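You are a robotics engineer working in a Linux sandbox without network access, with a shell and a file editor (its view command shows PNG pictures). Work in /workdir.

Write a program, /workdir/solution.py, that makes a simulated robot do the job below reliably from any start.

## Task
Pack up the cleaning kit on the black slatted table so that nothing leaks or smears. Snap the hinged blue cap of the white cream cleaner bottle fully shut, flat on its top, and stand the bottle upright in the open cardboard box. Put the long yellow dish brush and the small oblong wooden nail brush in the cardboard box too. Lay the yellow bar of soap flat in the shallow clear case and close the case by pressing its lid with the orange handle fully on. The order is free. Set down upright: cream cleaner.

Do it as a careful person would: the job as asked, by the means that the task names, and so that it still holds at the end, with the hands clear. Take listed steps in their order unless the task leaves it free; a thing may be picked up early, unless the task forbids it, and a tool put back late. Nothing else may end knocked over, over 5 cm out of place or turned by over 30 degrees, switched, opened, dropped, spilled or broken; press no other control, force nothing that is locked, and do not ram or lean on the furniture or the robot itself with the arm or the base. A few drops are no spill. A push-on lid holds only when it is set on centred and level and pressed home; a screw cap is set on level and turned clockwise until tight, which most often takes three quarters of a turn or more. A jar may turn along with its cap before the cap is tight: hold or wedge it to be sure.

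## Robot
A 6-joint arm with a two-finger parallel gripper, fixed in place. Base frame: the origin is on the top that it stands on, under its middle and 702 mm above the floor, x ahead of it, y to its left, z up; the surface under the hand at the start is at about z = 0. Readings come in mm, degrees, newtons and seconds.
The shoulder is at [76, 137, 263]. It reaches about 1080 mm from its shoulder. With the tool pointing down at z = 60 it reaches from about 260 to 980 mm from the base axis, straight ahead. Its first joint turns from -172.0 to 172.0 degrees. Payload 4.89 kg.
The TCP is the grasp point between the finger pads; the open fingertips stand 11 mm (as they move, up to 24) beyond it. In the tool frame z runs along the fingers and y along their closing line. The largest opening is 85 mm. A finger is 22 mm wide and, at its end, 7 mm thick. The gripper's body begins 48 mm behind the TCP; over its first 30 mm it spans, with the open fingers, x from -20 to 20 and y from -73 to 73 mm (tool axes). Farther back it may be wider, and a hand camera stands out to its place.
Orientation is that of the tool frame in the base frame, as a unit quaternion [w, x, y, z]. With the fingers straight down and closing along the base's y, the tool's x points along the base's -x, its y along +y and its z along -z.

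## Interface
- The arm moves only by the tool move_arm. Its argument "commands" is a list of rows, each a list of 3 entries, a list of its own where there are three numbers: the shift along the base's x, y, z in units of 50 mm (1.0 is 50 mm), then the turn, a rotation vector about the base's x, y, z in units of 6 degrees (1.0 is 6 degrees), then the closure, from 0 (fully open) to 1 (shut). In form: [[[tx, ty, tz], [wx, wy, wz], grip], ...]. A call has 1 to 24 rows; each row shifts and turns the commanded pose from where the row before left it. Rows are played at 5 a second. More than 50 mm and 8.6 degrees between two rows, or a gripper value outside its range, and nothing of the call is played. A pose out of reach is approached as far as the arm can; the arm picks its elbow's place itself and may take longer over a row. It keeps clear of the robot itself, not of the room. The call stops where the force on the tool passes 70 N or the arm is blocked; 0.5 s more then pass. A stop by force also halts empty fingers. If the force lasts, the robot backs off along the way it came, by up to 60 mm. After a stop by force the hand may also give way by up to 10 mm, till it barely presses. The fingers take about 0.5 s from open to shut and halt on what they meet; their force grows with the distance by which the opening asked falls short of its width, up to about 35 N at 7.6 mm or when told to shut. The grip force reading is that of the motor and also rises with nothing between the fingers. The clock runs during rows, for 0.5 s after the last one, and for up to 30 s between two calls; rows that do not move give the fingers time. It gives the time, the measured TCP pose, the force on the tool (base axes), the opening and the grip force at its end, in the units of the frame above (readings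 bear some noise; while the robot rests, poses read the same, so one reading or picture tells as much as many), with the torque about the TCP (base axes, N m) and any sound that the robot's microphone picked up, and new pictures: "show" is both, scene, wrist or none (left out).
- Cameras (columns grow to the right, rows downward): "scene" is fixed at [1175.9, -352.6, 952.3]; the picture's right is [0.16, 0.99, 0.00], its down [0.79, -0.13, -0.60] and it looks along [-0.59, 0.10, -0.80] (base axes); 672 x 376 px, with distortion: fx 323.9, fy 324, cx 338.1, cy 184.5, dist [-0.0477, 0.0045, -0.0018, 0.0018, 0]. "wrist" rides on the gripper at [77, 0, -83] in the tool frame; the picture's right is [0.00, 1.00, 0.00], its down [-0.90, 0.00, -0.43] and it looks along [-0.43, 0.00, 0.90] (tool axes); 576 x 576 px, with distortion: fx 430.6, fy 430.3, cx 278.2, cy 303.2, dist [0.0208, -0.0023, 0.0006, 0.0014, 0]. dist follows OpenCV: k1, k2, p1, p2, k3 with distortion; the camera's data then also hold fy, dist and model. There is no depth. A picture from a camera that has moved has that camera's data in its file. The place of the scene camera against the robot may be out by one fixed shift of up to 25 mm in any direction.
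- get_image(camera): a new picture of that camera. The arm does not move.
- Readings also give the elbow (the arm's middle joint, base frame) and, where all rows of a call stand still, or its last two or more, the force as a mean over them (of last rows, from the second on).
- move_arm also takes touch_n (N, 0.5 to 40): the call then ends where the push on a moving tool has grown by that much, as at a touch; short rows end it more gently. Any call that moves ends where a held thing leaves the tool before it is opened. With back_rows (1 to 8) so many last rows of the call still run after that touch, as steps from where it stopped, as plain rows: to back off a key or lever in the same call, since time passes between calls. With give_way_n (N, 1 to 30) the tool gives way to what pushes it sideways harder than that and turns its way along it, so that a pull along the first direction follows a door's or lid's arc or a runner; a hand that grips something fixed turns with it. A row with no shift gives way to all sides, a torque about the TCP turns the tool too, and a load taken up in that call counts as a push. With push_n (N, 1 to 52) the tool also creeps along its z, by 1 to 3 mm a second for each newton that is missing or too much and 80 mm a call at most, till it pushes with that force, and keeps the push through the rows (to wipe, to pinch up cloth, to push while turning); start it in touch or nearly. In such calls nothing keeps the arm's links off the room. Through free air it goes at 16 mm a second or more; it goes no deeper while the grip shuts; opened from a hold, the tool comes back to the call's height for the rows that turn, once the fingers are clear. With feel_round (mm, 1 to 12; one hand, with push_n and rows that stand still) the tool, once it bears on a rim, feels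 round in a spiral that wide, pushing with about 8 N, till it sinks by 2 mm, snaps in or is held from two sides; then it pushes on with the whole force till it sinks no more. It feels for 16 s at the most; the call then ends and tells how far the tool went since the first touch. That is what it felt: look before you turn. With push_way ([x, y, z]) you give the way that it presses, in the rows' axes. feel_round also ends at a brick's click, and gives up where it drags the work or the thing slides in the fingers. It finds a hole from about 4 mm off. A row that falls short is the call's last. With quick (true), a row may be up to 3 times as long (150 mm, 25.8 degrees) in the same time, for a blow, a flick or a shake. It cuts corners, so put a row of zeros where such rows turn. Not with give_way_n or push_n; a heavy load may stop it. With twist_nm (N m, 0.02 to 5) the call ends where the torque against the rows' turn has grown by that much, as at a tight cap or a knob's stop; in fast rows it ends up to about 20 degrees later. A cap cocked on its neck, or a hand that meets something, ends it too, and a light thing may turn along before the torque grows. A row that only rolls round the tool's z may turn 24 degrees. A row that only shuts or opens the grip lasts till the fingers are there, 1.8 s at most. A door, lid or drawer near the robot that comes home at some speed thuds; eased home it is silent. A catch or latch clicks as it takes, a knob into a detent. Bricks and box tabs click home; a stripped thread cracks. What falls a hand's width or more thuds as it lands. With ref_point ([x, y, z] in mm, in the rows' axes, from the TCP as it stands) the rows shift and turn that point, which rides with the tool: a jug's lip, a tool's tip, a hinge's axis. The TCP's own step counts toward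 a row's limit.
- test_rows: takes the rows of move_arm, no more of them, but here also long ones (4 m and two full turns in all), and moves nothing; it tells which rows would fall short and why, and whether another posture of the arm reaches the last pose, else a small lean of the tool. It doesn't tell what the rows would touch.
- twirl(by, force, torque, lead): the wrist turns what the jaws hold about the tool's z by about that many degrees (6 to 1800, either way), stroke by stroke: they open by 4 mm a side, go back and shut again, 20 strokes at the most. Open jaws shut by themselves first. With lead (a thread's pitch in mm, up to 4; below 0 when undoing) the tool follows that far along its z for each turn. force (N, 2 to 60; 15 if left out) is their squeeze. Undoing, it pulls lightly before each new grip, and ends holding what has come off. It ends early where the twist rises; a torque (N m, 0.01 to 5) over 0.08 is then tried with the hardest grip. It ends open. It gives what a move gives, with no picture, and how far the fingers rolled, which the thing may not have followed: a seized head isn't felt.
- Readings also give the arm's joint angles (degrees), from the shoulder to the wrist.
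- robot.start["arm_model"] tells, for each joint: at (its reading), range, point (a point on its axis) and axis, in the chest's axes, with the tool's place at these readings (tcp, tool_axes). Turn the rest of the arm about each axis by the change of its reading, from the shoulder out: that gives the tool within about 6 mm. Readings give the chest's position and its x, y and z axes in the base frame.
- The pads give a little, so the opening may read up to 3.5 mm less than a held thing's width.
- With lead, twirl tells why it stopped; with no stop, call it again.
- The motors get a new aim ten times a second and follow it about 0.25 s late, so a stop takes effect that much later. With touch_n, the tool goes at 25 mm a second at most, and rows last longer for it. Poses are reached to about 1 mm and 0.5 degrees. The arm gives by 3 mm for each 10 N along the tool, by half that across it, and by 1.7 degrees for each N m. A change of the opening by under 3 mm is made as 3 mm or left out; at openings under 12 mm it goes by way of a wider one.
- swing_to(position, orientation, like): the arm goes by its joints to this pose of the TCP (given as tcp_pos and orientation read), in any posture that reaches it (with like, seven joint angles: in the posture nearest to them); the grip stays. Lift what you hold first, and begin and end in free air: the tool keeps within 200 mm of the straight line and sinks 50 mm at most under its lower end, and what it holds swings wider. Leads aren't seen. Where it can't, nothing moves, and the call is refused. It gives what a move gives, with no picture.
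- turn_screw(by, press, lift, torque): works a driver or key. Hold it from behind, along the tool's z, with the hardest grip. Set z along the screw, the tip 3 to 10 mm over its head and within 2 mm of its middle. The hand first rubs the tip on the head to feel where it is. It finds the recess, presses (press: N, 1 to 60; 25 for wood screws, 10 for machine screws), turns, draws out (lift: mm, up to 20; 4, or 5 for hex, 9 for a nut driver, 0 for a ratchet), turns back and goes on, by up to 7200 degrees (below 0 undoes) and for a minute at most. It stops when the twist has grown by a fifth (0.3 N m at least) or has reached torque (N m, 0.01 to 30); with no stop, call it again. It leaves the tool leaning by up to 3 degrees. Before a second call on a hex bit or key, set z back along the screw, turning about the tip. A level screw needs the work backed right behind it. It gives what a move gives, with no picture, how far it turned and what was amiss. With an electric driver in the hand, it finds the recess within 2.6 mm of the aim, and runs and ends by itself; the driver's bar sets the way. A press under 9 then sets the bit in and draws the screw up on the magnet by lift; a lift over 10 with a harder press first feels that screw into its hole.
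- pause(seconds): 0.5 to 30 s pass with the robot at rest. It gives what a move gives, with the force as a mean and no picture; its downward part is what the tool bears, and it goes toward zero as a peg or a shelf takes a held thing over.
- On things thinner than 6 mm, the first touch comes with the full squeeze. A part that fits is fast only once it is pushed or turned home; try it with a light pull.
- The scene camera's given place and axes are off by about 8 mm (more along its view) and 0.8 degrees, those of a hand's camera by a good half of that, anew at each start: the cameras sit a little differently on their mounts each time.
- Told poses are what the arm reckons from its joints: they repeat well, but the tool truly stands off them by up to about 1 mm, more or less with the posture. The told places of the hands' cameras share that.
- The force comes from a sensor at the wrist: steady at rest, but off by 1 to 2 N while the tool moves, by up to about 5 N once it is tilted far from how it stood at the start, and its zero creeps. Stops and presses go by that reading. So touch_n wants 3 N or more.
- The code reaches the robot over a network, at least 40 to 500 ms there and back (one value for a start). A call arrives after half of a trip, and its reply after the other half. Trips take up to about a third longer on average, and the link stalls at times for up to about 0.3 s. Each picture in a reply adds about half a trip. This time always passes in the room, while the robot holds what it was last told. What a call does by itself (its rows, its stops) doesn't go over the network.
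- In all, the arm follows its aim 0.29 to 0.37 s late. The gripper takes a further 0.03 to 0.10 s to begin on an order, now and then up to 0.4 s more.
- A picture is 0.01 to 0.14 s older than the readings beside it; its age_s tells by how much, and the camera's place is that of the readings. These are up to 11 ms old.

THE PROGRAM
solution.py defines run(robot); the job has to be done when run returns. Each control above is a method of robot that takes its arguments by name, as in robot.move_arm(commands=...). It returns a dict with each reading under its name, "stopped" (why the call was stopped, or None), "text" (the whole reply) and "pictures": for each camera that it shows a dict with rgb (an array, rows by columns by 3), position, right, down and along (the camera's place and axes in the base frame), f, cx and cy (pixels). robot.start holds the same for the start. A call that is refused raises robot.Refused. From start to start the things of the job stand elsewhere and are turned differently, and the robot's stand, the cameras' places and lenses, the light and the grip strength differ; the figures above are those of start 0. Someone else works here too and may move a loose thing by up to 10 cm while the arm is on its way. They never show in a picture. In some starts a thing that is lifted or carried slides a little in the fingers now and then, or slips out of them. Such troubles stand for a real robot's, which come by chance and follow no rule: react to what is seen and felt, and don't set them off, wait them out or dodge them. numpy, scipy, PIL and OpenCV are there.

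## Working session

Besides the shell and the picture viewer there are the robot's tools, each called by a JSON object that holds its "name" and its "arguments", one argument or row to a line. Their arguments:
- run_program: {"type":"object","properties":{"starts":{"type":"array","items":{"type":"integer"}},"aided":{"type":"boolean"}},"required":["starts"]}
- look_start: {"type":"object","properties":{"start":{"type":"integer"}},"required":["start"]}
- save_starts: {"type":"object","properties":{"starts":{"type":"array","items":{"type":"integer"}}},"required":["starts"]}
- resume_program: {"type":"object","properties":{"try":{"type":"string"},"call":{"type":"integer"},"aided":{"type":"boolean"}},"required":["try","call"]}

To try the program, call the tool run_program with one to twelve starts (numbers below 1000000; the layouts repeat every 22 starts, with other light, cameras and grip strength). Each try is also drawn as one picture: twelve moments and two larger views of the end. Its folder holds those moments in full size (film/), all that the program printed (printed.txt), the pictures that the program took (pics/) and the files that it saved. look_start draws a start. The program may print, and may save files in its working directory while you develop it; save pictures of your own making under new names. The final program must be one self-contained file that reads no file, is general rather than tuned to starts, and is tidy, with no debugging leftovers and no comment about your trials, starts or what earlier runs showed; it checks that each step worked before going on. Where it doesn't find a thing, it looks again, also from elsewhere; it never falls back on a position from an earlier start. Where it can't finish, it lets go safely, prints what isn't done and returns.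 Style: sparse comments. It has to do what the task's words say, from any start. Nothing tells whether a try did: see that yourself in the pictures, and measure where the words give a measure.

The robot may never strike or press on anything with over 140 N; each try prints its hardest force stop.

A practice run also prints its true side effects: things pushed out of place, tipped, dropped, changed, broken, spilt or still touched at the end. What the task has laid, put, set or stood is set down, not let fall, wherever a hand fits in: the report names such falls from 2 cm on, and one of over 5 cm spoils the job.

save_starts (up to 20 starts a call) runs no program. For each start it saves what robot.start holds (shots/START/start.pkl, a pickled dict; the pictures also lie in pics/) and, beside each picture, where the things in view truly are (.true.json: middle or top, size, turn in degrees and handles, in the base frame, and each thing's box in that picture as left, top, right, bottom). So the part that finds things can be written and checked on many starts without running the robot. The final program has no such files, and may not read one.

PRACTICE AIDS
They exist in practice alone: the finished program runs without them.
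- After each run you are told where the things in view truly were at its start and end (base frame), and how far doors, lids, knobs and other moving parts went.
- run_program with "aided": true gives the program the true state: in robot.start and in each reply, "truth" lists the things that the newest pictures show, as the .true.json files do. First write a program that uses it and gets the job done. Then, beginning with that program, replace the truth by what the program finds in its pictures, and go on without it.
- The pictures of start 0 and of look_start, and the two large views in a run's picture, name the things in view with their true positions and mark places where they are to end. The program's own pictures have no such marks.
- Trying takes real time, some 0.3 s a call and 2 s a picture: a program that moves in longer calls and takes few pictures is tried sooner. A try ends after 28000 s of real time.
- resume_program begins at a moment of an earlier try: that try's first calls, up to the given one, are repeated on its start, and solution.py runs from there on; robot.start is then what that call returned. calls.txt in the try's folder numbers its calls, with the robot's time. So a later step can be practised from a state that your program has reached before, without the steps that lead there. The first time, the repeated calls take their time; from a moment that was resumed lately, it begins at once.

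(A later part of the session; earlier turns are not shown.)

```bash
cd /workdir/w && cat p3.py
```

```text
# ---------------------------------------------------------------- the things

BOX_INSIDE, BOX_OUTSIDE, BOX_FLOOR, BOX_TOP = (301, 181), (350, 230), 6.0, 130.0
CASE_SIZE, CASE_CORNER, CASE_FLOOR, CASE_TOP = (265, 155), 28.0, 4.0, 34.0
BOTTLE_SIZE, CAP_TOP, HINGE, FLIP_THICKNESS = (80, 46), 207.0, 19.5, 8.6
BAR, LID_TILT, PIVOT_ON_TABLE, PIVOT_ON_CASE = 26.2, 4.0, 14.0, 43.0
# level of the outline, its length, width, share of its rectangle and narrowest part that counts
LOOSE = {"soap": (15, 88, 58, 0.88, 26), "nail brush": (27, 97, 38, 0.92, 12), "dish brush": (20, 248, 45, 0.55, 7)}


@dataclass
class Spot:
    """Where a thing is; `swing` is the angle of the cap's flip lid or of the lid's handle."""
    x: float
    y: float
    yaw: float
    z: float = 0.0
    pitch: float = 0.0
    roll: float = 0.0
    swing: float = 0.0
    score: float = 0.0

    @staticmethod
    def of(point, axes, swing=0.0):
        yaw = bearing(axes[:, 0])
        rest = turned(-yaw) @ axes
        return Spot(point[0], point[1], yaw, point[2], bearing([rest[0, 0], -rest[2, 0]]), bearing([rest[1, 1], -rest[1, 2]]), swing)

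    @property
    def point(self):
        return np.array([self.x, self.y, self.z])

    @property
    def axes(self):
        return turned(self.yaw, self.pitch, self.roll)

    @property
    def tilt(self):
        return math.degrees(math.acos(np.clip(self.axes[2, 2], -1, 1)))

    def placed(self, points):
        return np.asarray(points, float) @ self.axes.T + self.point

    def local(self, points):
        return (np.asarray(points, float) - self.point) @ self.axes

    def nudged(self, frame, x=0.0, y=0.0, z=0.0, yaw=0.0, pitch=0.0, roll=0.0, swing=0.0):
        """The spot, shifted along and turned about the axes of another."""
        axes = frame.axes
        turn = axes @ turned(yaw, pitch, roll) @ axes.T
        return Spot.of(frame.point + axes @ [x, y, z] + turn @ (self.point - frame.point), turn @ self.axes, self.swing + swing)


def ring(a, b, z, squareness=2.0):
    t = np.linspace(0, 2 * np.pi, 24, endpoint=False)
    x, y = (np.sign(v) * np.abs(v) ** (2 / squareness) for v in (np.cos(t), np.sin(t)))
    return np.column_stack([a * x, b * y, np.full(len(t), z)])


def tube(*joints):
    """Convex pieces along a chain of balls [x, y, z, radius]."""
    ball = np.array([p for p in itertools.product((-1, 0, 1), repeat=3) if any(p)], float)
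    ball /= np.linalg.norm(ball, axis=1, keepdims=True)
    return [np.vstack([ball * a[3] + a[:3], ball * b[3] + b[:3]]) for a, b in zip(joints, joints[1:])]


def cuboid(size, bottom, top):
    return np.array([[x * size[0] / 2, y * size[1] / 2, z] for x in (-1, 1) for y in (-1, 1) for z in (bottom, top)])


# The bottle's yaw points from its hinge across the cap, the dish brush's to its head.
# The lid's origin lies between the pivots of its handle, whose bar is on the -y side.
SHAPES = {
    "soap": ("yellow", [np.vstack([ring(39, 22, 1, 3), ring(43, 28, 10, 3.5), ring(43, 28, 20, 3.5), ring(39, 22, 29, 3)])]),
    "nail brush": ("wood", [np.vstack([ring(47, 18, 21, 6), ring(47, 18, 31, 6), ring(44, 15, 34, 6)])]),
    "dish brush": ("yellow", tube([-115, 0, 6, 12], [-50, 0, 13, 12.5], [20, 0, 28, 8.5], [88, 0, 33, 10])
                   + [np.vstack([ring(20.5, 20.5, 23), ring(20.5, 20.5, 34)]) + [97, 0, 0]]),
    "bottle": ("blue", [np.vstack([ring(20, 20, 188), ring(20, 20, CAP_TOP - 1)])]),
    "tuft": ("white", [np.vstack([ring(25, 25, 1), ring(20.5, 20.5, 23), ring(20.5, 20.5, 34)]) + [98, 0, 0]]),
    "bristles": ("white", [np.vstack([ring(45, 16, 1, 6), ring(47, 18, 21, 6), ring(47, 18, 33, 6)])]),
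    "body": ("white", [np.vstack([ring(22, 39, 5, 2.5), ring(23, 40, 100, 2.5), ring(22, 35, 150, 2.5), ring(20, 21, 186)])]),
    "box": ("brown", [np.vstack([cuboid((312, 192), 0, BOX_TOP), cuboid((344, 186), 45, 45), cuboid((304, 224), 45, 45)])]),
    "lid": ("orange", tube(*[[x, y, 0, 4.8] for x, y in zip((-90, -79, -66, -42, 42, 66, 79, 90), (0, 0, -19, -BAR, -BAR, -19, 0, 0))])
            + [cuboid((8, 18), -5, 5) + [x, 0, 0] for x in (-93.5, 93.5)]),
}
PALE_PART = {"bottle": "body", "dish brush": "tuft", "nail brush": "bristles"}
# pitch, roll and height with which a fallen thing may rest on the table; pitches and rolls with which it may lean
RESTS = {"soap": [(0, 0, 0)], "nail brush": [(0, 0, 0), (0, 90, 18), (0, 180, 34)], "lid": [],
         "dish brush": [(0, 0, 0), (-5, 140, 25), (-5, -140, 25)], "bottle": [(0, 0, 0), (90, 0, 23), (0, 90, 40)]}
LEANS = {"soap": [[(0, 0), (25, 0), (0, 30)], [(0, 75)]],
         "nail brush": [[(pitch, roll) for pitch in (0, -30, 30)] for roll in (0, 90)],
         "dish brush": [[(pitch, roll) for pitch in (0, -20, 20, -40, 40)] for roll in (0, 90, 180, 270)],
         "bottle": [[(tilt, 0) for tilt in (0, 30, 60, 90)], [(0, tilt) for tilt in (30, 60, 90)]],
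         "lid": [[(pitch, roll) for pitch in (0, -8, 8)] for roll in (0, -45, -90)]}
FLIP_LID = np.vstack([ring(20, 20, 0), ring(20, 20, FLIP_THICKNESS)]) + [HINGE, 0, 0]
BOX_WALLS = [np.vstack([cuboid((12, 196), 0, BOX_TOP + 2) + [154, 0, 0], cuboid((24, 196), 45, 45) + [166, 0, 0]]),
             np.vstack([cuboid((316, 12), 0, BOX_TOP + 2) + [0, 94, 0], cuboid((316, 24), 45, 45) + [0, 106, 0]])]


def parts_of(name, spot):
    """The convex parts of the thing that have its colour."""
    parts = SHAPES[name][1]
    if name == "bottle":
        parts = parts + [FLIP_LID @ turned(0, -spot.swing).T + [-HINGE, 0, CAP_TOP]]
    axes = spot.axes @ turned(0, 0, -spot.swing * (name == "lid"))
    return [part @ axes.T + spot.point for part in parts]


def solids_of(name, spot):
    """The convex parts of the thing that hide what lies behind them."""
    if name == "lid":
        return [spot.placed(cuboid((278, 174), -14, 5))]
    if name == "box":
        return [spot.placed(wall * [side, side, 1]) for wall in BOX_WALLS for side in (-1, 1)]
    if name == "case":
        return []
    return parts_of(name, spot) + (parts_of("body", spot) if name == "bottle" else [])


# ---------------------------------------------------------------- finding them

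def level_grid(centre, reach, z, step):
    x, y = np.meshgrid(*[c + np.arange(-reach, reach + 0.01, step) for c in centre[:2]])
    return np.dstack([x, y, np.full(x.shape, z)])


def fuse(views, layers, grid):
    """The mean over the views on a grid, and how many of them see each cell."""
    total = count = 0
    for view, layer in zip(views, layers):
        values, seen = view.sample(*layer, grid)
        total, count = total + values * seen, count + seen
    return total / np.maximum(count, 1), count


def colour_map(views, colour, grid, hidden=()):
    return fuse(views, [(v.mask(colour), v.beside(hidden)) for v in views], grid)


def blobs(mask, grid, least):
    """Each patch as a spot whose yaw points to its wider end, with its length, width and share of its rectangle."""
    step = grid[0, 1, 0] - grid[0, 0, 0]
    count, labels, stats, _ = cv2.connectedComponentsWithStats(mask.astype(np.uint8))
    for k in np.flatnonzero(stats[1:, cv2.CC_STAT_AREA] * step ** 2 > least) + 1:
        points = grid[labels == k]
        yaw = bearing(np.linalg.eigh(np.cov(points[:, :2].T))[1][:, 1])
        local = points @ turned(yaw)
        low, high = np.percentile(local, [0.2, 99.8], axis=0)
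        length, width = (high - low + step)[:2]
        if (local[:, 0] < low[0] + 40).sum() > (local[:, 0] > high[0] - 40).sum():
            facing = yaw + 180
        else:
            facing = yaw
        x, y, _ = turned(yaw) @ (low + high) / 2
        yield Spot(x, y, wrap(facing)), length, width, len(points) * step ** 2 / (length * width)


def agreement(name, views, spot, hidden=()):
    """The colour's share inside the thing's silhouettes less its share just outside them."""
    hit = area = halo = rim = 0
    for view in views:
        free, mask = view.beside(hidden), view.mask(SHAPES[name][0])
        shape = view.silhouette(parts_of(name, spot))
        around = (cv2.dilate(shape, disc(17)) - cv2.dilate(shape, disc(7))) & free
        hit, area = hit + np.count_nonzero(shape & free & mask), area + np.count_nonzero(shape & free)
        halo, rim = halo + np.count_nonzero(around & mask), rim + np.count_nonzero(around)
    return hit / area - halo / max(rim, 1) if area > 150 else 0.0


def coverage(names, views, hidden=()):
    """A function of a spot: the pixels of the right colour less those of a wrong one within the shapes' silhouettes."""
    def layer(name, view):
        weights = np.maximum(2.0 * view.mask(SHAPES[names[0]][0]) - 1, -1 if name == names[0] else view.whiteness())
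        return cv2.GaussianBlur((weights * view.beside(hidden)).astype(np.float32), (0, 0), 1.5) * (1.0 if name == names[0] else 0.4)

    layers = {name: [layer(name, view) for view in views] for name in names}

    def covered(spot):
        total = 0.0
        for name in names:
            parts = parts_of(name, spot)
            for view, weights in zip(views, layers[name]):
                shape = view.silhouette(parts)
                total += cv2.mean(weights, shape)[0] * cv2.countNonZero(shape)
        return total

    return covered


def fit_shape(name, views, guesses, hidden=(), frame=None, also=(), **free):
    """Moves the best of the guesses until its silhouettes cover the colour; `free` gives the ways and first steps."""
    covered = coverage((name, *also), views, hidden)
    best, steps = max(guesses, key=covered), np.vstack([np.zeros(len(free)), np.diag(list(free.values()))])
    frame = frame or Spot(best.x, best.y, best.yaw, best.z)
    for scale in (1.0, -0.3):
        found = minimize(lambda p: -covered(best.nudged(frame, **dict(zip(free, p)))), steps[0], method="Nelder-Mead",
                         options=dict(initial_simplex=steps * scale, xatol=0.08, fatol=np.inf, maxfev=400)).x
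        best = best.nudged(frame, **dict(zip(free, found)))
    return replace(best, score=agreement(name, views, best, hidden))


def best_of(spots, least):
    return max((s for s in spots if s.score > least), key=lambda s: s.score, default=None)


def find_loose(name, views, centre, reach, hidden=(), floor=0.0):
    level, length, width, fill, thinnest = LOOSE[name]
    step = 1.0 if reach < 300 else 2.0
    grid = level_grid(centre, reach, floor + level, step)
    mask = (colour_map(views, SHAPES[name][0], grid, hidden)[0] > 0.45).astype(np.uint8)
    mask = cv2.morphologyEx(mask, cv2.MORPH_CLOSE, disc(6 / step))
    if name == "dish brush":
        mask &= 1 - cv2.dilate(cv2.morphologyEx(mask, cv2.MORPH_OPEN, disc(53 / step)), disc(12 / step))
    mask = cv2.morphologyEx(mask, cv2.MORPH_OPEN, disc(thinnest / step))
    return best_of([replace(s, z=floor, score=1 - 2 * abs(long / length - 1) - abs(wide / width - 1) - abs(share - fill))
                    for s, long, wide, share in blobs(mask, grid, 1200)], 0.2)


def find_box(views, centre, reach, hidden=()):
    grid = level_grid(centre, reach, BOX_TOP - 2, 4.0)
    mask = (colour_map(views, "brown", grid, hidden)[0] > 0.6).astype(np.uint8)
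    patches = [s for s, *_ in blobs(cv2.morphologyEx(mask, cv2.MORPH_CLOSE, disc(13)), grid, 15000)]
    return best_of([fit_shape("box", views, [replace(s, yaw=s.yaw + d) for d in range(0, 180, 15)], hidden, x=15, y=15, yaw=6)
                    for s in patches], 0.55)


def find_bottle(views, centre, reach, floor=0.0):
    grid = level_grid(centre, reach, floor + CAP_TOP - 4, 2.0)
    share, count = colour_map(views, "blue", grid)
    votes = cv2.GaussianBlur(((2 * share - 1) * count).astype(np.float32), (0, 0), 5)
    peaks = (votes == cv2.dilate(votes, disc(11))) & (votes > 0.1)
    found = []
    for x, y, _ in grid[peaks][np.argsort(-votes[peaks])][:3]:
        gaping = [Spot(x, y, yaw, floor, swing=swing) for yaw in range(0, 360, 20) for swing in (60, 110, 145)]
        found.append(fit_shape("bottle", views, gaping, x=4, y=4, yaw=12, swing=15))
        found.append(fit_shape("bottle", views, [Spot(x, y, 0, floor)], x=4, y=4))
    found = [s for s in found if s.score > 0.55 and (s.swing == 0 or 30 < s.swing < 160)]
    best = max(found, key=coverage(["bottle"], views), default=None)
    if best and best.swing == 0:
        turns = [replace(best, yaw=yaw) for yaw in range(0, 180, 10)]
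        body = fit_shape("bottle", views, turns, parts_of("bottle", best), also=["body"], yaw=5)
        best.yaw = body.yaw
    return best


def find_lid(views, centre, reach, z=PIVOT_ON_TABLE, roll=-LID_TILT):
    grid = level_grid(centre, reach, z, 2.0)
    mask = cv2.dilate((colour_map(views, "orange", grid)[0] > 0.3).astype(np.uint8), disc(5))
    found = []
    for patch, length, *_ in blobs(mask, grid, 1500):
        if 130 < length < 250:
            guesses = [Spot(*(patch.point + heading(yaw + 90) * 11 + heading(yaw) * along)[:2], yaw, z, roll=roll)
                       for yaw in (patch.yaw, patch.yaw + 180) for along in range(-40, 41, 8)]
            found.append(fit_shape("lid", views, guesses, x=3, y=3, yaw=2))
    return best_of(found, 0.55)


def find_fallen(name, views, centre, reach, hidden, props):
    """The thing in any attitude: its shape is tried wherever the views agree on its colour."""
    grids = np.array([level_grid(centre, reach, z, 4.0) for z in range(8, 220, 8)])
    share, count = colour_map(views, SHAPES[name][0], grids.reshape(-1, *grids.shape[2:]), hidden)
    votes = np.where((share > 0.6) & (count > 1), share ** 4, 0).reshape(grids.shape[:3])
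    labels, count = ndimage.label(votes > 0, np.ones((3, 3, 3)))
    weights = np.bincount(labels.ravel(), votes.ravel(), count + 1)
    middle = np.vstack(parts_of(name, Spot(0, 0, 0))).mean(0)
    also, found = [PALE_PART[name]] if name in PALE_PART else [], []
    covered = coverage((name, *also), views, hidden)

    def guess(seed, attitudes):
        frames = [turned(yaw, pitch, roll) for yaw in range(0, 360, 12) for pitch, roll in attitudes]
        return max((Spot.of(seed - axes @ middle, axes) for axes in frames), key=covered)

    def likely(spot):
        """A thing leans or lies high only where a prop bears its upper half."""
        balls = HANDLING[name].balls
        centres = spot.placed(balls[:, :3])
        upper = centres[:, 2] > centres[:, 2].mean() - 5
        if name == "lid" or gaps(centres[None, upper], balls[upper, 3], props).min() < 15:
            return 1.0
        return 0.0 if (centres[:, 2] - balls[:, 3]).min() > 18 else 0.9 if centres[:, 2].max() < 65 else 0.6

    for k in [k for k in np.argsort(-weights)[:3] if weights[k] > max(8, 0.1 * weights.max())]:
        seed = np.average(grids[labels == k], 0, votes[labels == k] ** 3)
        for *attitude, z in RESTS[name]:
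            spot = fit_shape(name, views, [guess(seed, [attitude])], hidden, Spot(*seed[:2], 0), also, x=6, y=6, z=6, yaw=8)
            found.append((spot, 1.08 if -7 < spot.z - z < 13 else likely(spot)))
        for attitudes in LEANS[name]:
            first = guess(seed, attitudes)
            spot = fit_shape(name, views, [first], hidden, Spot.of(seed, first.axes), also, x=8, y=5, z=8, yaw=8, pitch=8, roll=12)
            found.append((spot, likely(spot)))
    return max((f for f in found if f[0].score > 0.35 and f[1]), key=lambda f: f[1] * covered(f[0]), default=[None])[0]


def lid_under(handle, yaw):
    """The lid under a handle that was fitted on its own; if that stands up, the lid is turned least from `yaw`."""
    roll = -LID_TILT * (handle.z < PIVOT_ON_TABLE + 6)
    both = [Spot.of(handle.point, handle.axes @ turned(0, flip)) for flip in (0, 180)]
    both = [replace(s, roll=roll, swing=wrap(roll - s.roll), score=handle.score) for s in both]
    return min(both, key=lambda s: abs(wrap(s.yaw - yaw)) + 999 * (abs(s.swing - 45) > 80))


def find_held_lid(view, spot, tool):
    """The held lid, whose handle may have slid or rolled between the fingers."""
    bar = Spot.of(spot.placed(turned(0, 0, -spot.swing) @ [0, -BAR, 0]), turned(wrap(tool.yaw - spot.yaw, 180)) @ spot.axes)
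    flat = Spot.of(bar.placed([0, BAR, 0]), bar.axes)
    guesses = [flat.nudged(bar, roll=-swing) for swing in range(0, 120, 15)]
    handle = fit_shape("lid", [view], guesses, (), bar, x=3, y=1, z=2, pitch=2, roll=6)
    x, y, _ = handle.point - tool.axes[:, 1] * tool.local(handle.placed([0, -BAR, 0]))[1]
    return Spot(x, y, bar.yaw, spot.z, handle.pitch, handle.roll + spot.swing, spot.swing, handle.score)


def case_rim():
    """Points round the case's rim and their inward normals."""
    a, b = CASE_SIZE[0] / 2 - CASE_CORNER, CASE_SIZE[1] / 2 - CASE_CORNER
    quarter = [(x, b, 90) for x in np.arange(1.0, a, 2)] + [(a, y, 0) for y in np.arange(1.0, b, 2)]
    quarter += [(a, b, t) for t in np.arange(5, 90, 10)]
    points = np.array([[x, y, CASE_TOP] + (CASE_CORNER - 0.2) * heading(t) for x, y, t in quarter])
    normals = -np.array([heading(t) for _, _, t in quarter])
    signs = [(x, y, 1) for x in (-1, 1) for y in (-1, 1)]
    return np.vstack([points * s for s in signs]), np.vstack([normals * s for s in signs])


RIM, RIM_NORMALS = case_rim()


def faint_lines(view, hidden):
    """The blue channel's fine detail, and where it is free of glare and of the gaps between the slats."""
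    red, _, blue = cv2.split(view.balanced(0.6))
    detail = blue - cv2.GaussianBlur(cv2.morphologyEx(blue, cv2.MORPH_OPEN, disc(13)), (0, 0), 8)
    bright = (cv2.morphologyEx(red, cv2.MORPH_TOPHAT, disc(13)) > 50) & (red > 0.92 * blue)
    bright |= red > 135
    bright = cv2.dilate(cv2.morphologyEx(bright.astype(np.uint8), cv2.MORPH_OPEN, np.ones((2, 2))), disc(5))
    return np.clip(detail, -30, 70), view.beside(hidden) & (1 - bright)


def rough_case(views, layers, centre, reach):
    step = 1.4
    grid = level_grid(centre, reach, CASE_TOP, step)
    detail, count = fuse(views, layers, grid)
    detail = np.where(count > 0, cv2.GaussianBlur(detail.astype(np.float32), (0, 0), 0.6), np.nan).astype(np.float32)
    middle, best = (len(grid) - 1) / 2, Spot(0, 0, 0, score=-1)
    for yaw in np.arange(0, 180, 2.0):
        spin = cv2.getRotationMatrix2D((middle, middle), yaw, 1)
        image, score = cv2.warpAffine(detail, spin, detail.shape, borderValue=np.nan), 0
        for axis, side in itertools.product((0, 1), (-1, 1)):
            edge = np.nan_to_num(np.clip((image - np.roll(image, -2 * side, 1 - axis)) / 10, -1, 1))
            edge = cv2.blur(edge, (1, 9) if axis == 0 else (9, 1))
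            span = int((CASE_SIZE[1 - axis] - 2 * CASE_CORNER) / step)
            edge = cv2.blur(cv2.dilate(edge, np.ones((1, 3) if axis == 0 else (3, 1))), (1, span) if axis == 0 else (span, 1))
            score = score + np.roll(edge, -side * round((CASE_SIZE[axis] / 2 - 0.7) / step), 1 - axis)
        _, top, _, cell = cv2.minMaxLoc(score)
        if top > best.score:
            x, y, _ = grid[0, 0] + step * (middle + turned(yaw) @ [cell[0] - middle, cell[1] - middle, 0])
            best = Spot(x, y, yaw, score=top)
    return best


def rim_contrast(views, layers, spot, outside, inside):
    """How much brighter it is just inside each point of the rim than outside, and which points are seen."""
    grid = spot.placed([RIM - outside * RIM_NORMALS, RIM + inside * RIM_NORMALS])
    values, seen = map(np.array, zip(*[v.sample(*layer, grid) for v, layer in zip(views, layers)]))
    seen = seen.all(1)
    rise = np.tanh((values[:, 1] - values[:, 0]) / (10 * outside ** -0.7 + 6)) * seen
    return rise.sum(0) / np.maximum(seen.sum(0), 1), seen.any(0)


def fit_case(views, layers, rough):
    def contrast(pose, *spans):
        return rim_contrast(views, layers, Spot(*pose), *spans)

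    pose = max(([rough.x + x, rough.y + y, rough.yaw + t] for x in (-2, 0, 2) for y in (-2, 0, 2) for t in (-1, 0, 1)),
               key=lambda p: contrast(p, 3.0, 1.2)[0].sum())
    for spans in ((3.0, 1.2), (0.9, 0.9)):
        pose = minimize(lambda p: -contrast(p, *spans)[0].sum(), pose, method="Nelder-Mead", options=dict(
            initial_simplex=np.vstack([pose, pose + np.diag([0.8, 0.8, 0.4])]), xatol=0.05, fatol=np.inf)).x
    line, seen = contrast(pose, 2.5, 1.1)
    sides = [line[seen & (RIM_NORMALS[:, k] * s > 0.7)] for k in (0, 1) for s in (-1, 1)]
    sides = sorted(side.sum() / max(len(side), 25) for side in sides)
    return Spot(*pose, score=(sides[0] + sides[1]) / 2)


def find_case(views, centre, reach, hidden=(), guess=None):
    """The clear case shows as little more than a thin bright line along its rim."""
    layers = [faint_lines(v, hidden) for v in views]
    return best_of([fit_case(views, layers, rough) for rough in (rough_case(views, layers, centre, reach), guess) if rough], 0.38)


def rim_shows(view, case, hidden):
    """Whether what a near view shows of the case's rim lies where it should."""
    layers = [(2 * view.balanced(1.2)[..., 2], faint_lines(view, hidden)[1])]
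    tries = [rim_contrast([view], layers, case.nudged(case, x, y), 2.5, 1.1) for x in range(-4, 5, 2) for y in range(-4, 5, 2)]
    return any(line.sum() >= 0.55 * seen.sum() for line, seen in tries)
```

```bash
cd /workdir/w && cat p4.py
```

```text
# ---------------------------------------------------------------- planning

def ball_grid(xs, ys, zs, radius):
    return np.array([[*p, radius] for p in itertools.product(xs, ys, zs)], float)


@dataclass
class Handling:
    target: str
    width: float        # where it is gripped
    opening: float
    grips: list         # offset along it, height of the pads, and what speaks against that grip
    carried: float      # least height on the way
    rise: float         # height over its place at which it arrives
    sag: float          # allowance for its sliding in the fingers
    balls: np.ndarray


HANDLING = {
    "dish brush": Handling("box", 24, 50, [(10, 26, 0), (-15, 21.5, 3), (35, 29, 3), (-40, 21.5, 7), (-65, 21.5, 12)], 40, 194, 45,
                           np.vstack([ball_grid(range(-114, 80, 16), (0,), (13,), 13), [[99, 0, 24, 26]]])),
    "nail brush": Handling("box", 36, 62, [(0, 21.5, 0), (-12, 21.5, 5), (12, 21.5, 5), (-24, 21.5, 10), (24, 21.5, 10)], 40, 184, 35,
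                           ball_grid((-31, -10, 10, 31), (0,), (18,), 19)),
    "bottle": Handling("box", 40, 75, [(0, 203, 0)], 40, 160, 10,
                       np.vstack([ball_grid((0,), (-18, 0, 18), (20, 55, 90, 125), 23), ball_grid((0,), (0,), (160, 195), 21)])),
    "soap": Handling("case", 56, 85, [(0, 21.5, 0), (-15, 21.5, 8), (15, 21.5, 8)], 50, 46, 0, ball_grid((-29, 0, 29), (-14, 14), (15,), 15)),
    "lid": Handling("case", 10, 26, [(0, 14, 0), (-24, 14, 4), (24, 14, 4)], 75, 45, 15,
                    ball_grid(range(-125, 126, 25), range(-75, 76, 25), (-13,), 14)),
}
HOVER, RELEASE, LOWEST_GRIP = 95.0, 12.0, 27.5


def within(target, size, points):
    return bool((np.abs(target.local(points)[..., :2]) < np.divide(size, 2)).all())


def floor_under(point, known):
    for name, size, floor in (("box", BOX_INSIDE, BOX_FLOOR), ("case", CASE_SIZE, CASE_FLOOR)):
        if name in known and within(known[name], size, point):
            return floor
    return 0.0


def in_place(name, known):
    handling = HANDLING[name]
    if name not in known or handling.target not in known:
        return False
    spot, target = known[name], known[handling.target]
    points = spot.placed(handling.balls[:, :3])
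    if name == "soap":
        return within(target, np.subtract(CASE_SIZE, 40), points) and spot.tilt < 8
    if name == "bottle":
        return within(target, BOX_INSIDE, points) and spot.tilt < 5 and spot.z < BOX_FLOOR + 8
    return within(target, BOX_INSIDE, points) and points[:, 2].max() < BOX_TOP - 30


def middle_of(name, spot):
    return spot.placed([0, 0, 110 * (name == "bottle")])


def levelled(name, spot, known):
    """The spot set square on the floor, if it nearly is."""
    floor = floor_under(spot.point, known)
    if name == "lid":
        return lid_under(spot, known.get(name, spot).yaw)
    if spot.tilt > 7 or spot.z > floor + 9:
        return spot
    x, y, _ = spot.placed([0, 0, CAP_TOP if name == "bottle" else 20])
    return Spot(x, y, spot.yaw, floor, score=spot.score)


def squared(name, spot):
    """The spot with the thing's back up: rolling a brush or turning the soap over hardly changes its outline."""
    if name not in LOOSE:
        return spot
    middle = np.array([0.0, 0.0, 24.0 if name == "dish brush" else 16.0])
    axes = turned(spot.yaw, spot.pitch, wrap(spot.roll, 180) if name == "soap" else 0.0)
    return Spot.of(spot.placed(middle) - axes @ middle, axes)


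def walls(spot, inside, outside, top):
    (a, b), (c, d) = inside, outside
    return [block(spot.placed([s * x, s * y, 0]), spot.yaw, size, -50, top) for s in (-1, 1)
            for x, y, size in (((a + c) / 4, 0, ((c - a) / 2, d)), (0, (b + d) / 4, (c, (d - b) / 2)))]


def blocks_of(name, spot):
    if name == "box":
        return walls(spot, BOX_INSIDE, BOX_OUTSIDE, BOX_TOP)
    if name == "case":
        return walls(spot, (228, 120), CASE_SIZE, CASE_TOP)
    if name == "lid" or spot.tilt > 8:
        points = np.vstack(solids_of(name, spot))
        centre, size, yaw = cv2.minAreaRect(points[:, :2].astype(np.float32))
        return [block(centre, yaw, size, -50, points[:, 2].max())]
    pieces = {"soap": [(0, 87, 57, 30)], "nail brush": [(0, 95, 36, 34)],
              "dish brush": [(-85, 80, 26, 22), (15, 120, 22, 38), (99, 52, 52, 39)],
              "bottle": [(0, 46, 80, 170), (0, 46, 56, 217)] + [(-32, 60, 44, 252)] * int(spot.swing > 20)}[name]
    return [block(spot.placed([x, 0, 0]), spot.yaw, size, -50, spot.z + top) for x, *size, top in pieces]


class Hold:
    """How the tool stands in the frame of the thing that it holds."""

    def __init__(self, name, spot, pose):
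        self.name, self.handling, self.swing = name, HANDLING[name], spot.swing
        self.axes = spot.axes.T @ tool_axes(pose)
        self.point = spot.local(pose[:3])

    def poses(self, points, frames):
        return poses_from(points + frames @ self.point, frames @ self.axes)

    def pose(self, spot):
        return self.poses(spot.point, spot.axes[None])[0]

    def spot(self, pose):
        axes = tool_axes(pose) @ self.axes.T
        return Spot.of(pose[:3] - axes @ self.point, axes, self.swing)

    def balls(self):
        balls = self.handling.balls
        return np.column_stack([(balls[:, :3] - self.point) @ self.axes, balls[:, 3]])


def room_above(poses, balls, blocks, heights):
    return np.min([clearances(shifted(poses, h * UP), balls, blocks, 20.0) for h in heights], (0, 2))


def grasps(name, spot, floor):
    """Tool poses that take the thing, each with what speaks against it."""
    handling, rolls = HANDLING[name], (0, -15, 15, -30, 30) if name.endswith("brush") else (0, -12, 12) if name == "soap" else (0,)
    for (along, height, cost), lean, flip, roll in itertools.product(handling.grips, (0, -10, 10, -20, 20, -30), (0, 180), rolls):
        across = -BAR * math.cos(math.radians(spot.swing)) if name == "lid" else 0.0
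        middle = spot.placed([along, across, height + 10 * abs(heading(lean)[1]) * (name != "bottle")])
        axes = spot.axes @ turned(flip, lean, roll) @ DOWN
        pose = poses_from([middle - 6 * axes[:, 2]], axes[None])[0]
        lowest = floor + LOWEST_GRIP + abs(heading(roll)[1]) * handling.width / 2
        yield at_height(pose, max(pose[2], lowest)), cost + 0.12 * abs(lean) + (10 + 0.3 * abs(roll)) * (roll != 0)


def in_box(box, along, across, yaw):
    """A spot on the box's floor; `along` and `across` count toward the robot."""
    x, y, _ = box.placed([*(np.sign(box.local(SHOULDER)[:2]) * [along, across]), 0])
    return Spot(x, y, box.yaw + yaw, BOX_FLOOR)


def choices(*ranges):
    return np.array(list(itertools.product(*ranges)), float)


def places(name, known, blocks):
    """Where the thing may end: points, frames and their worth."""
    handling = HANDLING[name]
    target = known[handling.target]
    if name == "lid":
        z, options = PIVOT_ON_CASE, choices((0,), (0,), (0, 180), (0,))
    elif name == "soap":
        z, options = CASE_FLOOR, choices(range(-60, 61, 15), (0,), range(0, 360, 30), (0,))
    elif name == "bottle":
        z, options = BOX_FLOOR, choices(range(-108, 109, 12), range(-54, 55, 6), range(0, 360, 30), (0,))
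    else:
        along, turn = (range(-12, 13, 12), 6) if name == "dish brush" else (range(-100, 101, 20), 22.5)
        turns = [t + d * turn for t in (0, 180) for d in range(-2, 3)]
        z, options = BOX_FLOOR, choices(along, range(-54, 55, 9), turns, (0, -12, 12, -24, 24))
    points = target.placed(np.column_stack([options[:, :2], z + 0.2 * np.abs(options[:, 3])]))
    frames = Rotation.from_euler("ZX", options[:, 2:] + [target.yaw, 0], degrees=True).as_matrix()
    if name == "lid":
        return points, frames, np.zeros(len(points))
    balls = points[:, None] + handling.balls[:, :3] @ frames.transpose(0, 2, 1), handling.balls[:, 3]
    room = gaps(*balls, blocks, 20.0).min(1)
    worth = np.minimum(room, 18 if name == "bottle" else 13) - 0.2 * np.abs(options[:, 3])
    if name == "soap":
        worth -= 0.03 * np.abs(options[:, 0]) + 0.02 * np.abs(wrap(options[:, 2], 180))
    if name.endswith("brush") and not in_place("bottle", known):
        worth += gaps(*balls, blocks_of("bottle", in_box(target, 92, 48, 90)), 14.0).min(1)
    if name == "bottle" and not (in_place("dish brush", known) and in_place("nail brush", known)):
        worth -= 0.3 * np.linalg.norm(points - in_box(target, 102, 56, 90).point, axis=1)
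    if name == "nail brush" and not in_place("dish brush", known):
        lane = [block(in_box(target, 0, -45, 0).point, target.yaw, (260, 46), -50, 50),
                block(in_box(target, 0, -10, 0).point, target.yaw, (40, 60), -50, 50)]
        worth += gaps(*balls, lane, 14.0).min(1)
    order = [k for k in np.argsort(-worth) if room[k] > 3][:2500]
    return points[order], frames[order], worth[order]


def best_place(hold, options, blocks, start):
    """The tool's best pose for setting the held thing down, and its worth."""
    points, frames, worth = options
    if not len(points):
        return None, -np.inf
    poses = hold.poses(points, frames)
    room = posture(shifted(poses, hold.handling.rise * UP))["slack"] + 3
    near = room > 3
    if near.any():
        hand = hand_balls(hold.handling.width + RELEASE)
        room[near] = np.minimum(room[near], room_above(poses[near], hand, blocks, (0, 45, 90)))
    worth = np.where(room > 3, worth + 1.5 * np.minimum(room, 15) - 0.006 * np.abs(poses[:, 3] - start[3]), -np.inf)
    return poses[worth.argmax()] if np.isfinite(worth.max()) else None, worth.max()


def plan_grasp(name, spot, known, blocks, shunned):
    """The grasp with the most room both where the thing lies and where it goes, and the opening for it."""
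    handling, options = HANDLING[name], places(name, known, blocks)
    hands = {opening: np.vstack([hand_balls(opening), hand_balls((opening + handling.width) / 2)])
             for opening in (handling.opening, handling.width + 14)}
    ranked = [(cost + 8 * (opening < handling.opening) + 15 * sum(np.linalg.norm(pose[:3] - p) < 11 for p in shunned), pose, opening)
              for pose, cost in grasps(name, spot, floor_under(spot.point, known)) for opening in hands]
    best, best_worth, most = None, -np.inf, options[2].max(initial=-np.inf) + 22
    for cost, pose, opening in sorted(ranked, key=lambda r: r[0]):
        if 22 - cost + most <= best_worth:
            break
        room = room_above(pose, hands[opening], blocks, (0, 30, 60, HOVER))[0]
        worth = 1.5 * min(room, 15) - cost
        if room > 1 and worth + most > best_worth and clearances(pose, hand_balls(handling.width), blocks).min() > -3:
            worth += best_place(Hold(name, spot, pose), options, blocks, pose)[1]
            if worth > best_worth:
                best, best_worth = (pose, opening), worth
    if best is None:
        raise Setback(f"there is no room to move the {name}")
    return best


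def plan_raising(spot, known, blocks):
    """The tool's poses that take the fallen bottle by its cap and tip it up over the edge of its base."""
    axis = spot.axes[:, 2]
    across = heading(bearing(axis) + 90)
    base = spot.placed(ring(22, 39, 0, 2.5))
    edge = spot.point + np.cross(axis, across) * ((base - spot.point) @ np.cross(axis, across)).min()
    shares = np.linspace(0, 1, 10)
    turns = Rotation.from_rotvec(-spot.tilt * shares[:, None] * across, degrees=True)
    pads = edge + turns.apply(spot.placed([0, 0, 200]) - edge)
    floor, best = floor_under(pads[0], known), (-np.inf, None)
    hand, ground = hand_balls(HANDLING["bottle"].opening), block(pads[0], 0, (900, 900), -50, floor - 8)
    for lean, follow, flip in itertools.product(range(-30, 61, 15), (1.0, 0.66, 0.33, 0.0), (0, 180)):
        leans = lean - follow * spot.tilt * shares
        if np.abs(leans).max() > 61:
            continue
        axes = np.array([turned(bearing(axis), pitch) @ turned(flip) @ DOWN for pitch in leans])
        way = poses_from(pads - 6 * axes[:, :, 2], axes)
        way[:, 2] = np.maximum(way[:, 2], floor + LOWEST_GRIP)
        room = min(room_above(way[0], hand, blocks + [ground], (0, 30, 60, HOVER))[0], clearances(way, hand, blocks).min())
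        worth = min(room, 12) + 20 * follow - 0.15 * np.abs(leans).max() + 0.3 * min(lean, 0)
        if room > 1 and np.abs(np.diff(way[:, 3])).max() < 90 and worth > best[0]:
            best = worth, way
    if best[1] is None:
        raise Setback("there is no room to stand the bottle up")
    return best[1], Spot.of(edge + turns[-1].apply(spot.point - edge), turns[-1].as_matrix() @ spot.axes)
```

```bash
cd /workdir/w && sed -n 1,420p p5.py
```

```text
# ---------------------------------------------------------------- the job

# bearing and distance of the place looked at, the camera's distance from it, the tool's yaw and pitch
SURVEY = [(-62, 440, 590, -150, 22), (-47, 790, 600, -90, 18), (-25, 920, 620, -30, 5), (-3, 880, 640, 0, 5),
          (0, 520, 600, 60, 22), (-18, 500, 520, 110, 15), (-16, 470, 470, 40, 25), (-16, 470, 470, -50, 0),
          (-25, 520, 470, -140, 25)]
WIDER_SURVEY = [(-85, 450, 560, -120, 15), (-65, 720, 560, -65, 15), (-40, 1020, 640, -40, -5), (-15, 1080, 640, -15, -10),
                (15, 850, 600, 15, 10), (30, 480, 560, 30, 22), (-5, 330, 560, 80, 25), (-33, 650, 620, 20, 22)]
TABLE_MIDDLE, TABLE_REACH = (600.0, -220.0), 640.0
# height of what is looked at, and the camera's distance from it
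CLOSE_LOOK = {"box": (100, 400), "bottle": (207, 240), "lid": (14, 330), "soap": (15, 390),
              "dish brush": (20, 390), "nail brush": (25, 390), "case": (34, 330)}


def view_pose(point, distance, yaw, pitch):
    axes, tilt = tool_axes([0, 0, 0, yaw, pitch, 0]), math.radians(CAMERA_TILT)
    return make_pose(point - axes @ (CAMERA_AT + distance * np.array([-math.sin(tilt), 0, math.cos(tilt)])), yaw, pitch)


def directions(points, origin):
    return (points - origin) / np.linalg.norm(points - origin, axis=-1, keepdims=True)


class Worker:
    """Keeps track of the things, looks for them, and takes and puts them."""

    def __init__(self, robot):
        self.arm, self.eye = Arm(robot), Eye()
        self.known, self.home = {}, {}
        self.hold = None
        self.unsettled = set()      # things that were taken and not yet set down in their places
        self.shunned = []           # where a thing lay, and a grasp that failed there
        self.doubts = []            # what was missed, and where

    def blocks(self, *without):
        without += (self.hold.name,) if self.hold else ()
        return STAND + [b for name, spot in self.known.items() if name not in without for b in blocks_of(name, spot)]

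    def hidden(self, *without):
        return [part for name, spot in self.known.items() if name not in without for part in solids_of(name, spot)]

    def balls(self):
        hand = hand_balls(self.arm.opening)
        return np.vstack([hand, self.hold.balls()]) if self.hold else hand

    def picture(self):
        if self.hold:
            self.known[self.hold.name] = self.hold.spot(self.arm.pose)
        return self.eye.take(self.arm.reply)

    def glance(self):
        self.arm.rest(show="wrist")
        return self.picture()

    def way_to(self, pose, lowest=200.0):
        sag = None
        if self.hold:
            lowest, sag = self.hold.handling.carried + self.hold.point[2], self.hold.handling.sag
        way, room = route(self.arm.pose, pose, self.balls(), self.blocks(), lowest, sag)
        if room < 0:
            raise Setback("there is no free way")
        return way

    def travel(self, *way):
        """Goes through the poses and takes a picture at the last."""
        self.arm.move(*way, speed=32.0 if self.hold else 47.0, rest=1, show="wrist")
        return self.picture()

    def go(self, pose, lowest=200.0):
        return self.travel(*self.way_to(pose, lowest))

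    # ---- looking

    def look(self, point, distance, yaw=None, pitch=25.0, lowest=200.0, unlike=()):
        """A picture of the point, from as near the wanted side and slope as the arm can get, and unlike other views."""
        if self.arm.opening < 80:
            self.arm.set_opening(85)
        yaw = self.arm.pose[3] if yaw is None else yaw
        back = -heading(bearing(np.subtract(point, SHOULDER)))
        options = choices((0, 40, 80, 160), (0, 50, 120), range(-180, 180, 30), sorted({pitch, 25, 15, 5, -5, -15, -25}))
        poses = np.array([view_pose(point + back * b, distance + d, yaw + t, p) for b, d, t, p in options])
        room = clearances(poses, self.balls(), self.blocks()).min(1)
        cost = 0.5 * options[:, 0] + 0.15 * options[:, 1] + np.abs(options[:, 3] - pitch) + 0.5 * np.maximum(60 - room, 0)
        cost += 0.07 * np.abs(options[:, 2]) + 0.03 * np.abs(poses[:, 3] - self.arm.pose[3])
        sights = directions(poses[:, :3] + tool_axes(poses) @ CAMERA_AT, point)
        for view in unlike:
            cost += 300 * np.maximum(0.5 - np.linalg.norm(sights - directions(view.at, point), axis=1), 0)
        if "box" in self.known and lowest < 300:
            line = point + sights[:, None] * np.arange(30, 200, 10)[:, None]
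            cost += 70 * (gaps(line, np.zeros(line.shape[1]), walls(self.known["box"], BOX_INSIDE, (315, 195), BOX_TOP)).min(1) < 4)
        cost[(room < 15) | (posture(poses)["slack"] < 6)] = np.inf
        for k in [k for k in np.argsort(cost)[:36:3] if np.isfinite(cost[k])]:
            way, room = route(self.arm.pose, poses[k], self.balls(), self.blocks(), lowest)
            if room >= 0:
                return self.travel(*way)
        raise Setback("that place cannot be looked at")

    def survey(self, stations):
        return [self.look(radius * heading(angle), distance, yaw, pitch, lowest=330) for angle, radius, distance, yaw, pitch in stations]

    def search(self, name, views, centre, reach):
        """The thing, if it stands or lies as usual."""
        floor = floor_under([*centre[:2], 0], self.known) if reach < TABLE_REACH else 0.0
        if name == "box":
            return find_box(views, centre, reach, self.hidden(name))
        if name == "bottle":
            return find_bottle(views, centre, reach, floor)
        if name == "lid":
            return find_lid(views, centre, reach)
        if name == "case":
            return find_case(views, centre, reach, self.hidden(name), self.known.get(name))
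        return find_loose(name, views, centre, reach, self.hidden(name, "lid"), floor)

    def search_anyhow(self, name, views, centre, reach):
        spot = find_fallen(name, views, centre, reach, self.hidden(name, "lid"), self.blocks(name)) if name in HANDLING else None
        return levelled(name, spot, self.known) if spot else self.search(name, views, centre, reach)

    def take_stock(self):
        views = self.survey(SURVEY)
        self.eye.balance()
        self.eye.calibrate()
        for more in ((), WIDER_SURVEY):
            if len(self.known) < len(CLOSE_LOOK):
                views += self.survey(more)
                for name in CLOSE_LOOK:
                    spot = self.known.get(name) or self.search(name, views, TABLE_MIDDLE, TABLE_REACH)
                    if spot:
                        self.known[name] = spot
        self.home = dict(self.known)

    def look_closely(self, name):
        height, distance = CLOSE_LOOK[name]
        for _ in range(3):
            point = self.known[name].point * [1, 1, 0] + height * UP
            spot = self.search(name, [self.look(point, distance)], point, 290)
            if spot is None:
                break
            self.known[name] = spot
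            if apart(spot.point, point) < 30:
                return True
        return False

    def look_round(self, name):
        for distance in (440, 600, 440):
            point = middle_of(name, self.known[name]) * [1, 1, 0] + 30 * UP
            views = []
            for _ in range(3):
                views.append(self.look(point, distance + 70 * (name == "bottle"), lowest=270, unlike=views))
            spot = self.search_anyhow(name, views, point, 0.65 * distance)
            if spot:
                self.known[name] = spot
                if distance < 500 and apart(middle_of(name, spot), point) < 90:
                    return True
            elif distance > 500:
                break
        return False

    def find(self, name):
        """Where the thing is now: by a close look, else by looks from all round, else by a survey of the table."""
        if name in self.known:
            usual = name not in self.unsettled and self.known[name].tilt < 5
            if usual and self.look_closely(name) or self.look_round(name):
                return self.known[name]
        for stations in (SURVEY, WIDER_SURVEY):
            spot = self.search_anyhow(name, self.survey(stations), TABLE_MIDDLE, TABLE_REACH)
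            if spot:
                self.known[name] = spot
                if self.look_round(name):
                    return self.known[name]
        raise Setback(f"the {name} was not found")

    def still_there(self, name, view, within):
        """The thing as the view shows it, if that is about where it was."""
        spot = self.known[name]
        now = fit_shape(name, [view], [spot], self.hidden(name, "lid"), x=3, y=3, yaw=3)
        slack = 1.6 if name in self.unsettled else 1.0
        # the ends of the dish brush may lie outside the picture
        shift = (now.point - spot.point) @ turned(spot.yaw) * [0.4 if name == "dish brush" else 1, 1, 0]
        near = np.linalg.norm(shift) < within * slack and (name == "bottle" or abs(wrap(now.yaw - spot.yaw)) < 12 * slack)
        return now if near and now.score > 0.4 / slack else None

    def doubt(self, name, where):
        """A setback, unless the thing was missed just so before and has since been found in the same place."""
        if not any(name == other and np.linalg.norm(where - there) < 10 for other, there in self.doubts):
            self.doubts.append((name, where))
            raise Setback(f"the {name} is not where it was")

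    def confirm(self, name, view, within=8.0):
        if not self.still_there(name, view, within):
            self.doubt(name, view.at)

    # ---- taking and putting

    def obstacles(self, name):
        return self.blocks(name, *("case", "soap") * (name == "lid"))

    def grasp(self, name, pose, opening):
        arm = self.arm
        arm.set_opening(opening)
        self.confirm(name, self.go(shifted(pose, HOVER * UP)))
        blocked = arm.feel(shifted(pose, 14 * UP), force=4.0, speed=5.0)
        if not blocked:
            arm.settle(shifted(pose, 14 * UP))
            self.confirm(name, self.glance(), 10.0)
            if arm.feel(shifted(pose, -8 * UP * (name == "lid"))):
                blocked = arm.point[2] > pose[2] + 8
                arm.move(shifted(arm.pose, 1.3 * UP), rest=1)
        if not blocked:
            arm.set_opening(0)
            self.unsettled.add(name)
        if blocked or not self.gripping(name):
            self.shunned.append((self.known[name].point, pose[:3]))
            raise Setback(f"the fingers met something at the {name}" if blocked else f"the grip is {arm.opening:.0f} mm wide")
        arm.loaded = True

    def gripping(self, name):
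        return 0.55 * HANDLING[name].width < self.arm.opening < HANDLING[name].width + 3

    def pick(self, name):
        spot = squared(name, self.known[name])
        if name == "bottle" and spot.tilt > 25:
            way, upright = plan_raising(spot, self.known, self.obstacles(name))
            self.grasp(name, way[0], HANDLING[name].opening)
            self.hold = Hold(name, upright, way[-1])
            self.arm.move(*way[1:], speed=10.0)
        else:
            shunned = [point for place, point in self.shunned if apart(place, self.known[name].point) < 20]
            self.grasp(name, *plan_grasp(name, spot, self.known, self.obstacles(name), shunned))
            self.hold = Hold(name, spot, self.arm.pose)
        self.arm.lift(40)

    def target_moved(self, view):
        """Whether the box, the case or the soap in the case is seen to have been moved."""
        if self.hold.name == "lid":
            return agreement("soap", [view], self.known["soap"], parts_of("lid", self.known["lid"])) < 0.3
        if self.hold.name == "soap":
            return not rim_shows(view, self.known["case"], self.hidden())
        box, hidden = self.known["box"], self.hidden("box")
        now, covered = fit_shape("box", [view], [box], hidden, x=20, y=20), coverage(["box"], [view], hidden)
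        return apart(now.point, box.point) > 25 and covered(now) - covered(box) > 5000

    def held_lid(self, view):
        lid = find_held_lid(view, self.known["lid"], Spot.of(self.arm.point, self.arm.axes))
        if lid.score > 0.6 and max(-lid.roll, abs(lid.pitch)) > 12:
            raise Setback("the lid has tipped in the fingers")
        return lid

    def bring(self):
        """Carries what is held to above its place and returns the tool's pose there."""
        name, handling = self.hold.name, self.hold.handling
        blocks = self.obstacles(name)
        pose, _ = best_place(self.hold, places(name, self.known, blocks), blocks, self.arm.pose)
        if pose is None:
            raise Setback(f"there is no room for the {name}")
        way = self.way_to(shifted(pose, handling.rise * UP))
        if name == "lid":
            # a tipped lid hangs low enough to sweep the case along
            for stage in sampled([self.arm.pose] + way, 60.0)[1:]:
                view = self.travel(stage)
                self.held_lid(view)
        else:
            view = self.travel(*way)
        if self.target_moved(view):
            self.doubt(f"{handling.target} for the {name}", self.known[handling.target].point)
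        return pose

    def lower(self, pose, beyond=18.0):
        """Lowers what is held until it bears; returns how far above the pose that was."""
        force = 6.0 if self.hold.name == "bottle" else 3.0
        if not self.arm.feel(shifted(pose, 16 * UP), force=5.0, speed=5.0) and not self.arm.feel(shifted(pose, -beyond * UP), force=force):
            raise Setback(f"nothing bears the {self.hold.name}")
        return self.arm.point[2] - pose[2]

    def let_go(self, rise):
        name, arm = self.hold.name, self.arm
        spot = self.hold.spot(arm.pose)
        self.known[name] = spot if name == "lid" else Spot(spot.x, spot.y, spot.yaw, floor_under(spot.point, self.known))
        self.hold = None
        arm.release(RELEASE + 2)
        arm.lift(30, speed=8.0)
        arm.lift(rise - 30, speed=25.0, rest=1, show="wrist")
        return self.picture()

    def put_back(self):
        name, home = self.hold.name, self.home[self.hold.name]
        pose, above = self.hold.pose(home), 50 * UP
        if name == "lid":
            # it may hang on edge: it goes high and is laid down at a slant, so as to end handle up
            above = home.axes @ [0, 45, 135]
            self.arm.lift(max(pose[2] + above[2] - self.arm.point[2], 1))
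        self.go(drawn_in(shifted(pose, above)))
        self.lower(pose, pose[2])
        self.let_go(HOVER)

    def put_down(self):
        self.lower(at_height(self.arm.pose, self.hold.point[2]), self.hold.point[2])
        self.let_go(HOVER)

    def recover(self):
        """Sets down what is held, notes what has fallen, and takes the hand clear."""
        arm = self.arm
        for way_out in (self.put_back, self.put_back, self.put_down):
            with contextlib.suppress(Setback):
                arm.rest(3)
                if self.hold and self.gripping(self.hold.name):
                    way_out()
        if self.hold:
            spot = self.hold.spot(arm.pose)
            self.known[self.hold.name] = Spot(spot.x, spot.y, spot.yaw)
            self.hold = None
        with contextlib.suppress(Setback):
            arm.release(RELEASE)
            arm.lift(max(300 - arm.point[2], 10), speed=25.0)


class Job(Worker):
    def __init__(self, robot):
        super().__init__(robot)
        self.done = set()
        self.cap_height = None
        self.idle_push = 0.0

    def pack(self, name):
        self.find(HANDLING[name].target)
        spot = self.find(name)
        if name not in self.unsettled and not floor_under(spot.point, self.known):
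            self.home[name] = spot
        if in_place(name, self.known):
            if name not in self.unsettled:
                return
            # what fell into its place gets one try at being set down properly
            self.unsettled.discard(name)
        self.pick(name)
        high = self.lower(self.bring())
        if high > (45 if name.endswith("brush") else 14):
            raise Setback(f"the {name} came to bear {high:.0f} mm too high")
        view = self.let_go(160.0 if name.endswith("brush") else HOVER)
        self.unsettled.discard(name)
        self.known[name] = self.still_there(name, view, 20.0) or self.find(name)
        if not in_place(name, self.known):
            raise Setback(f"the {name} is not in its place")

    def plan_shutting(self, spot):
        """The closed fingers' way behind the flip lid and over it to above the cap's front."""
        hinge, ahead = spot.placed([-HINGE, 0, CAP_TOP]), heading(spot.yaw)

        def behind(swing):
            c, s, _ = heading(swing)
            return hinge + ahead * (34 * c - FLIP_THICKNESS * s - 7) + UP * (34 * s + FLIP_THICKNESS * c + 24)

        if spot.swing > 0:
            first = min(max(spot.swing, 50), 110)
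            points = [behind(first) - ahead * (15 + max(spot.swing - 110, 0) * 0.7)]
            points += [behind(swing) for swing in np.linspace(first, 12, 9)] + [hinge + 24 * ahead + 42 * UP]
        else:
            points = [spot.placed([0, 0, CAP_TOP + height]) for height in (52, 42)]
        points.insert(0, points[0] + 60 * UP)
        ways = [np.array([[*point, *make_pose(points[0], spot.yaw + turn, lean)[3:]] for point in points])
                for lean in (0, -10, 10, -20, 20) for turn in (-90, 90)]
        ways = [w for w in ways if clearances(w, hand_balls(0), self.blocks("bottle")).min() > 5 and posture(w)["slack"].min() > 5]
        if not ways:
            raise Setback("the cap is out of reach")
        return min(ways, key=lambda w: 30 * abs(w[0, 4]) + abs(w[0, 3] - self.arm.pose[3]))

    def shut_cap(self):
        arm, spot = self.arm, self.find("bottle")
        if spot.tilt > 5 or "bottle" in self.done and not in_place("bottle", self.known):
            self.done.discard("bottle")
            self.pack("bottle")
            spot = self.find("bottle")
        way = self.plan_shutting(spot)
        arm.set_opening(0)
        self.confirm("bottle", self.go(way[0]), 6.0)
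        if arm.feel(way[1], speed=4.0):
            raise Setback("the fingers met something beside the cap")
        self.confirm("bottle", self.glance(), 6.0)
        arm.sounds = ""
        arm.move(*way[2:], speed=5.0, rest=1)
        self.known["bottle"] = replace(spot, swing=0.0)
        if not arm.feel(shifted(way[-1], -16 * UP), speed=1.0):
            raise Setback("the cap was not under the fingers")

        def height():
            return arm.point[2] - spot.z - CAP_TOP - fingertip(0) * abs(arm.axes[2, 2]) - 11 * abs(arm.axes[2, 0])

        if self.cap_height is None or height() > self.cap_height + 1:
            arm.press()
        shut, level = arm.snapped() or height() < FLIP_THICKNESS + 1.5, height()
        arm.lift(60)
        if not shut or self.find("bottle").swing > 0:
            raise Setback("the cap did not snap shut")
        self.cap_height = level

    def seat_lid(self, pose, aim):
        """Sets the lid down with its middle on the aim and presses it; tells whether it holds."""
        arm = self.arm
        arm.sounds = ""
        for _ in range(3):
            pose = shifted(pose, (aim - self.hold.spot(pose).point) * [1, 1, 0])
            above = at_height(pose, min(arm.point[2], pose[2] + 20))
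            if not arm.feel(at_height(pose, arm.point[2]), above, force=5.0, speed=5.0):
                arm.settle(above)
                if not arm.feel(shifted(pose, -14 * UP), speed=1.0):
                    raise Setback("nothing bears the lid")
            seen = self.held_lid(self.glance())
            if arm.snapped() or seen.score < 0.6 or apart(seen.point, aim) < 1.5:
                break
            self.hold = Hold("lid", replace(self.known["lid"], x=seen.x, y=seen.y, yaw=seen.yaw), arm.pose)
            arm.lift(8, speed=4.0)
        if arm.point[2] > pose[2] + 12:
            raise Setback("the lid does not come down on the case")
        arm.press()
        if arm.snapped():
            return True
        seated = arm.pose
        arm.lift(8, speed=2.0)
        laden = arm.push() < self.idle_push - 2.5
        return laden and arm.feel(shifted(seated, -6 * UP), speed=1.0)
```

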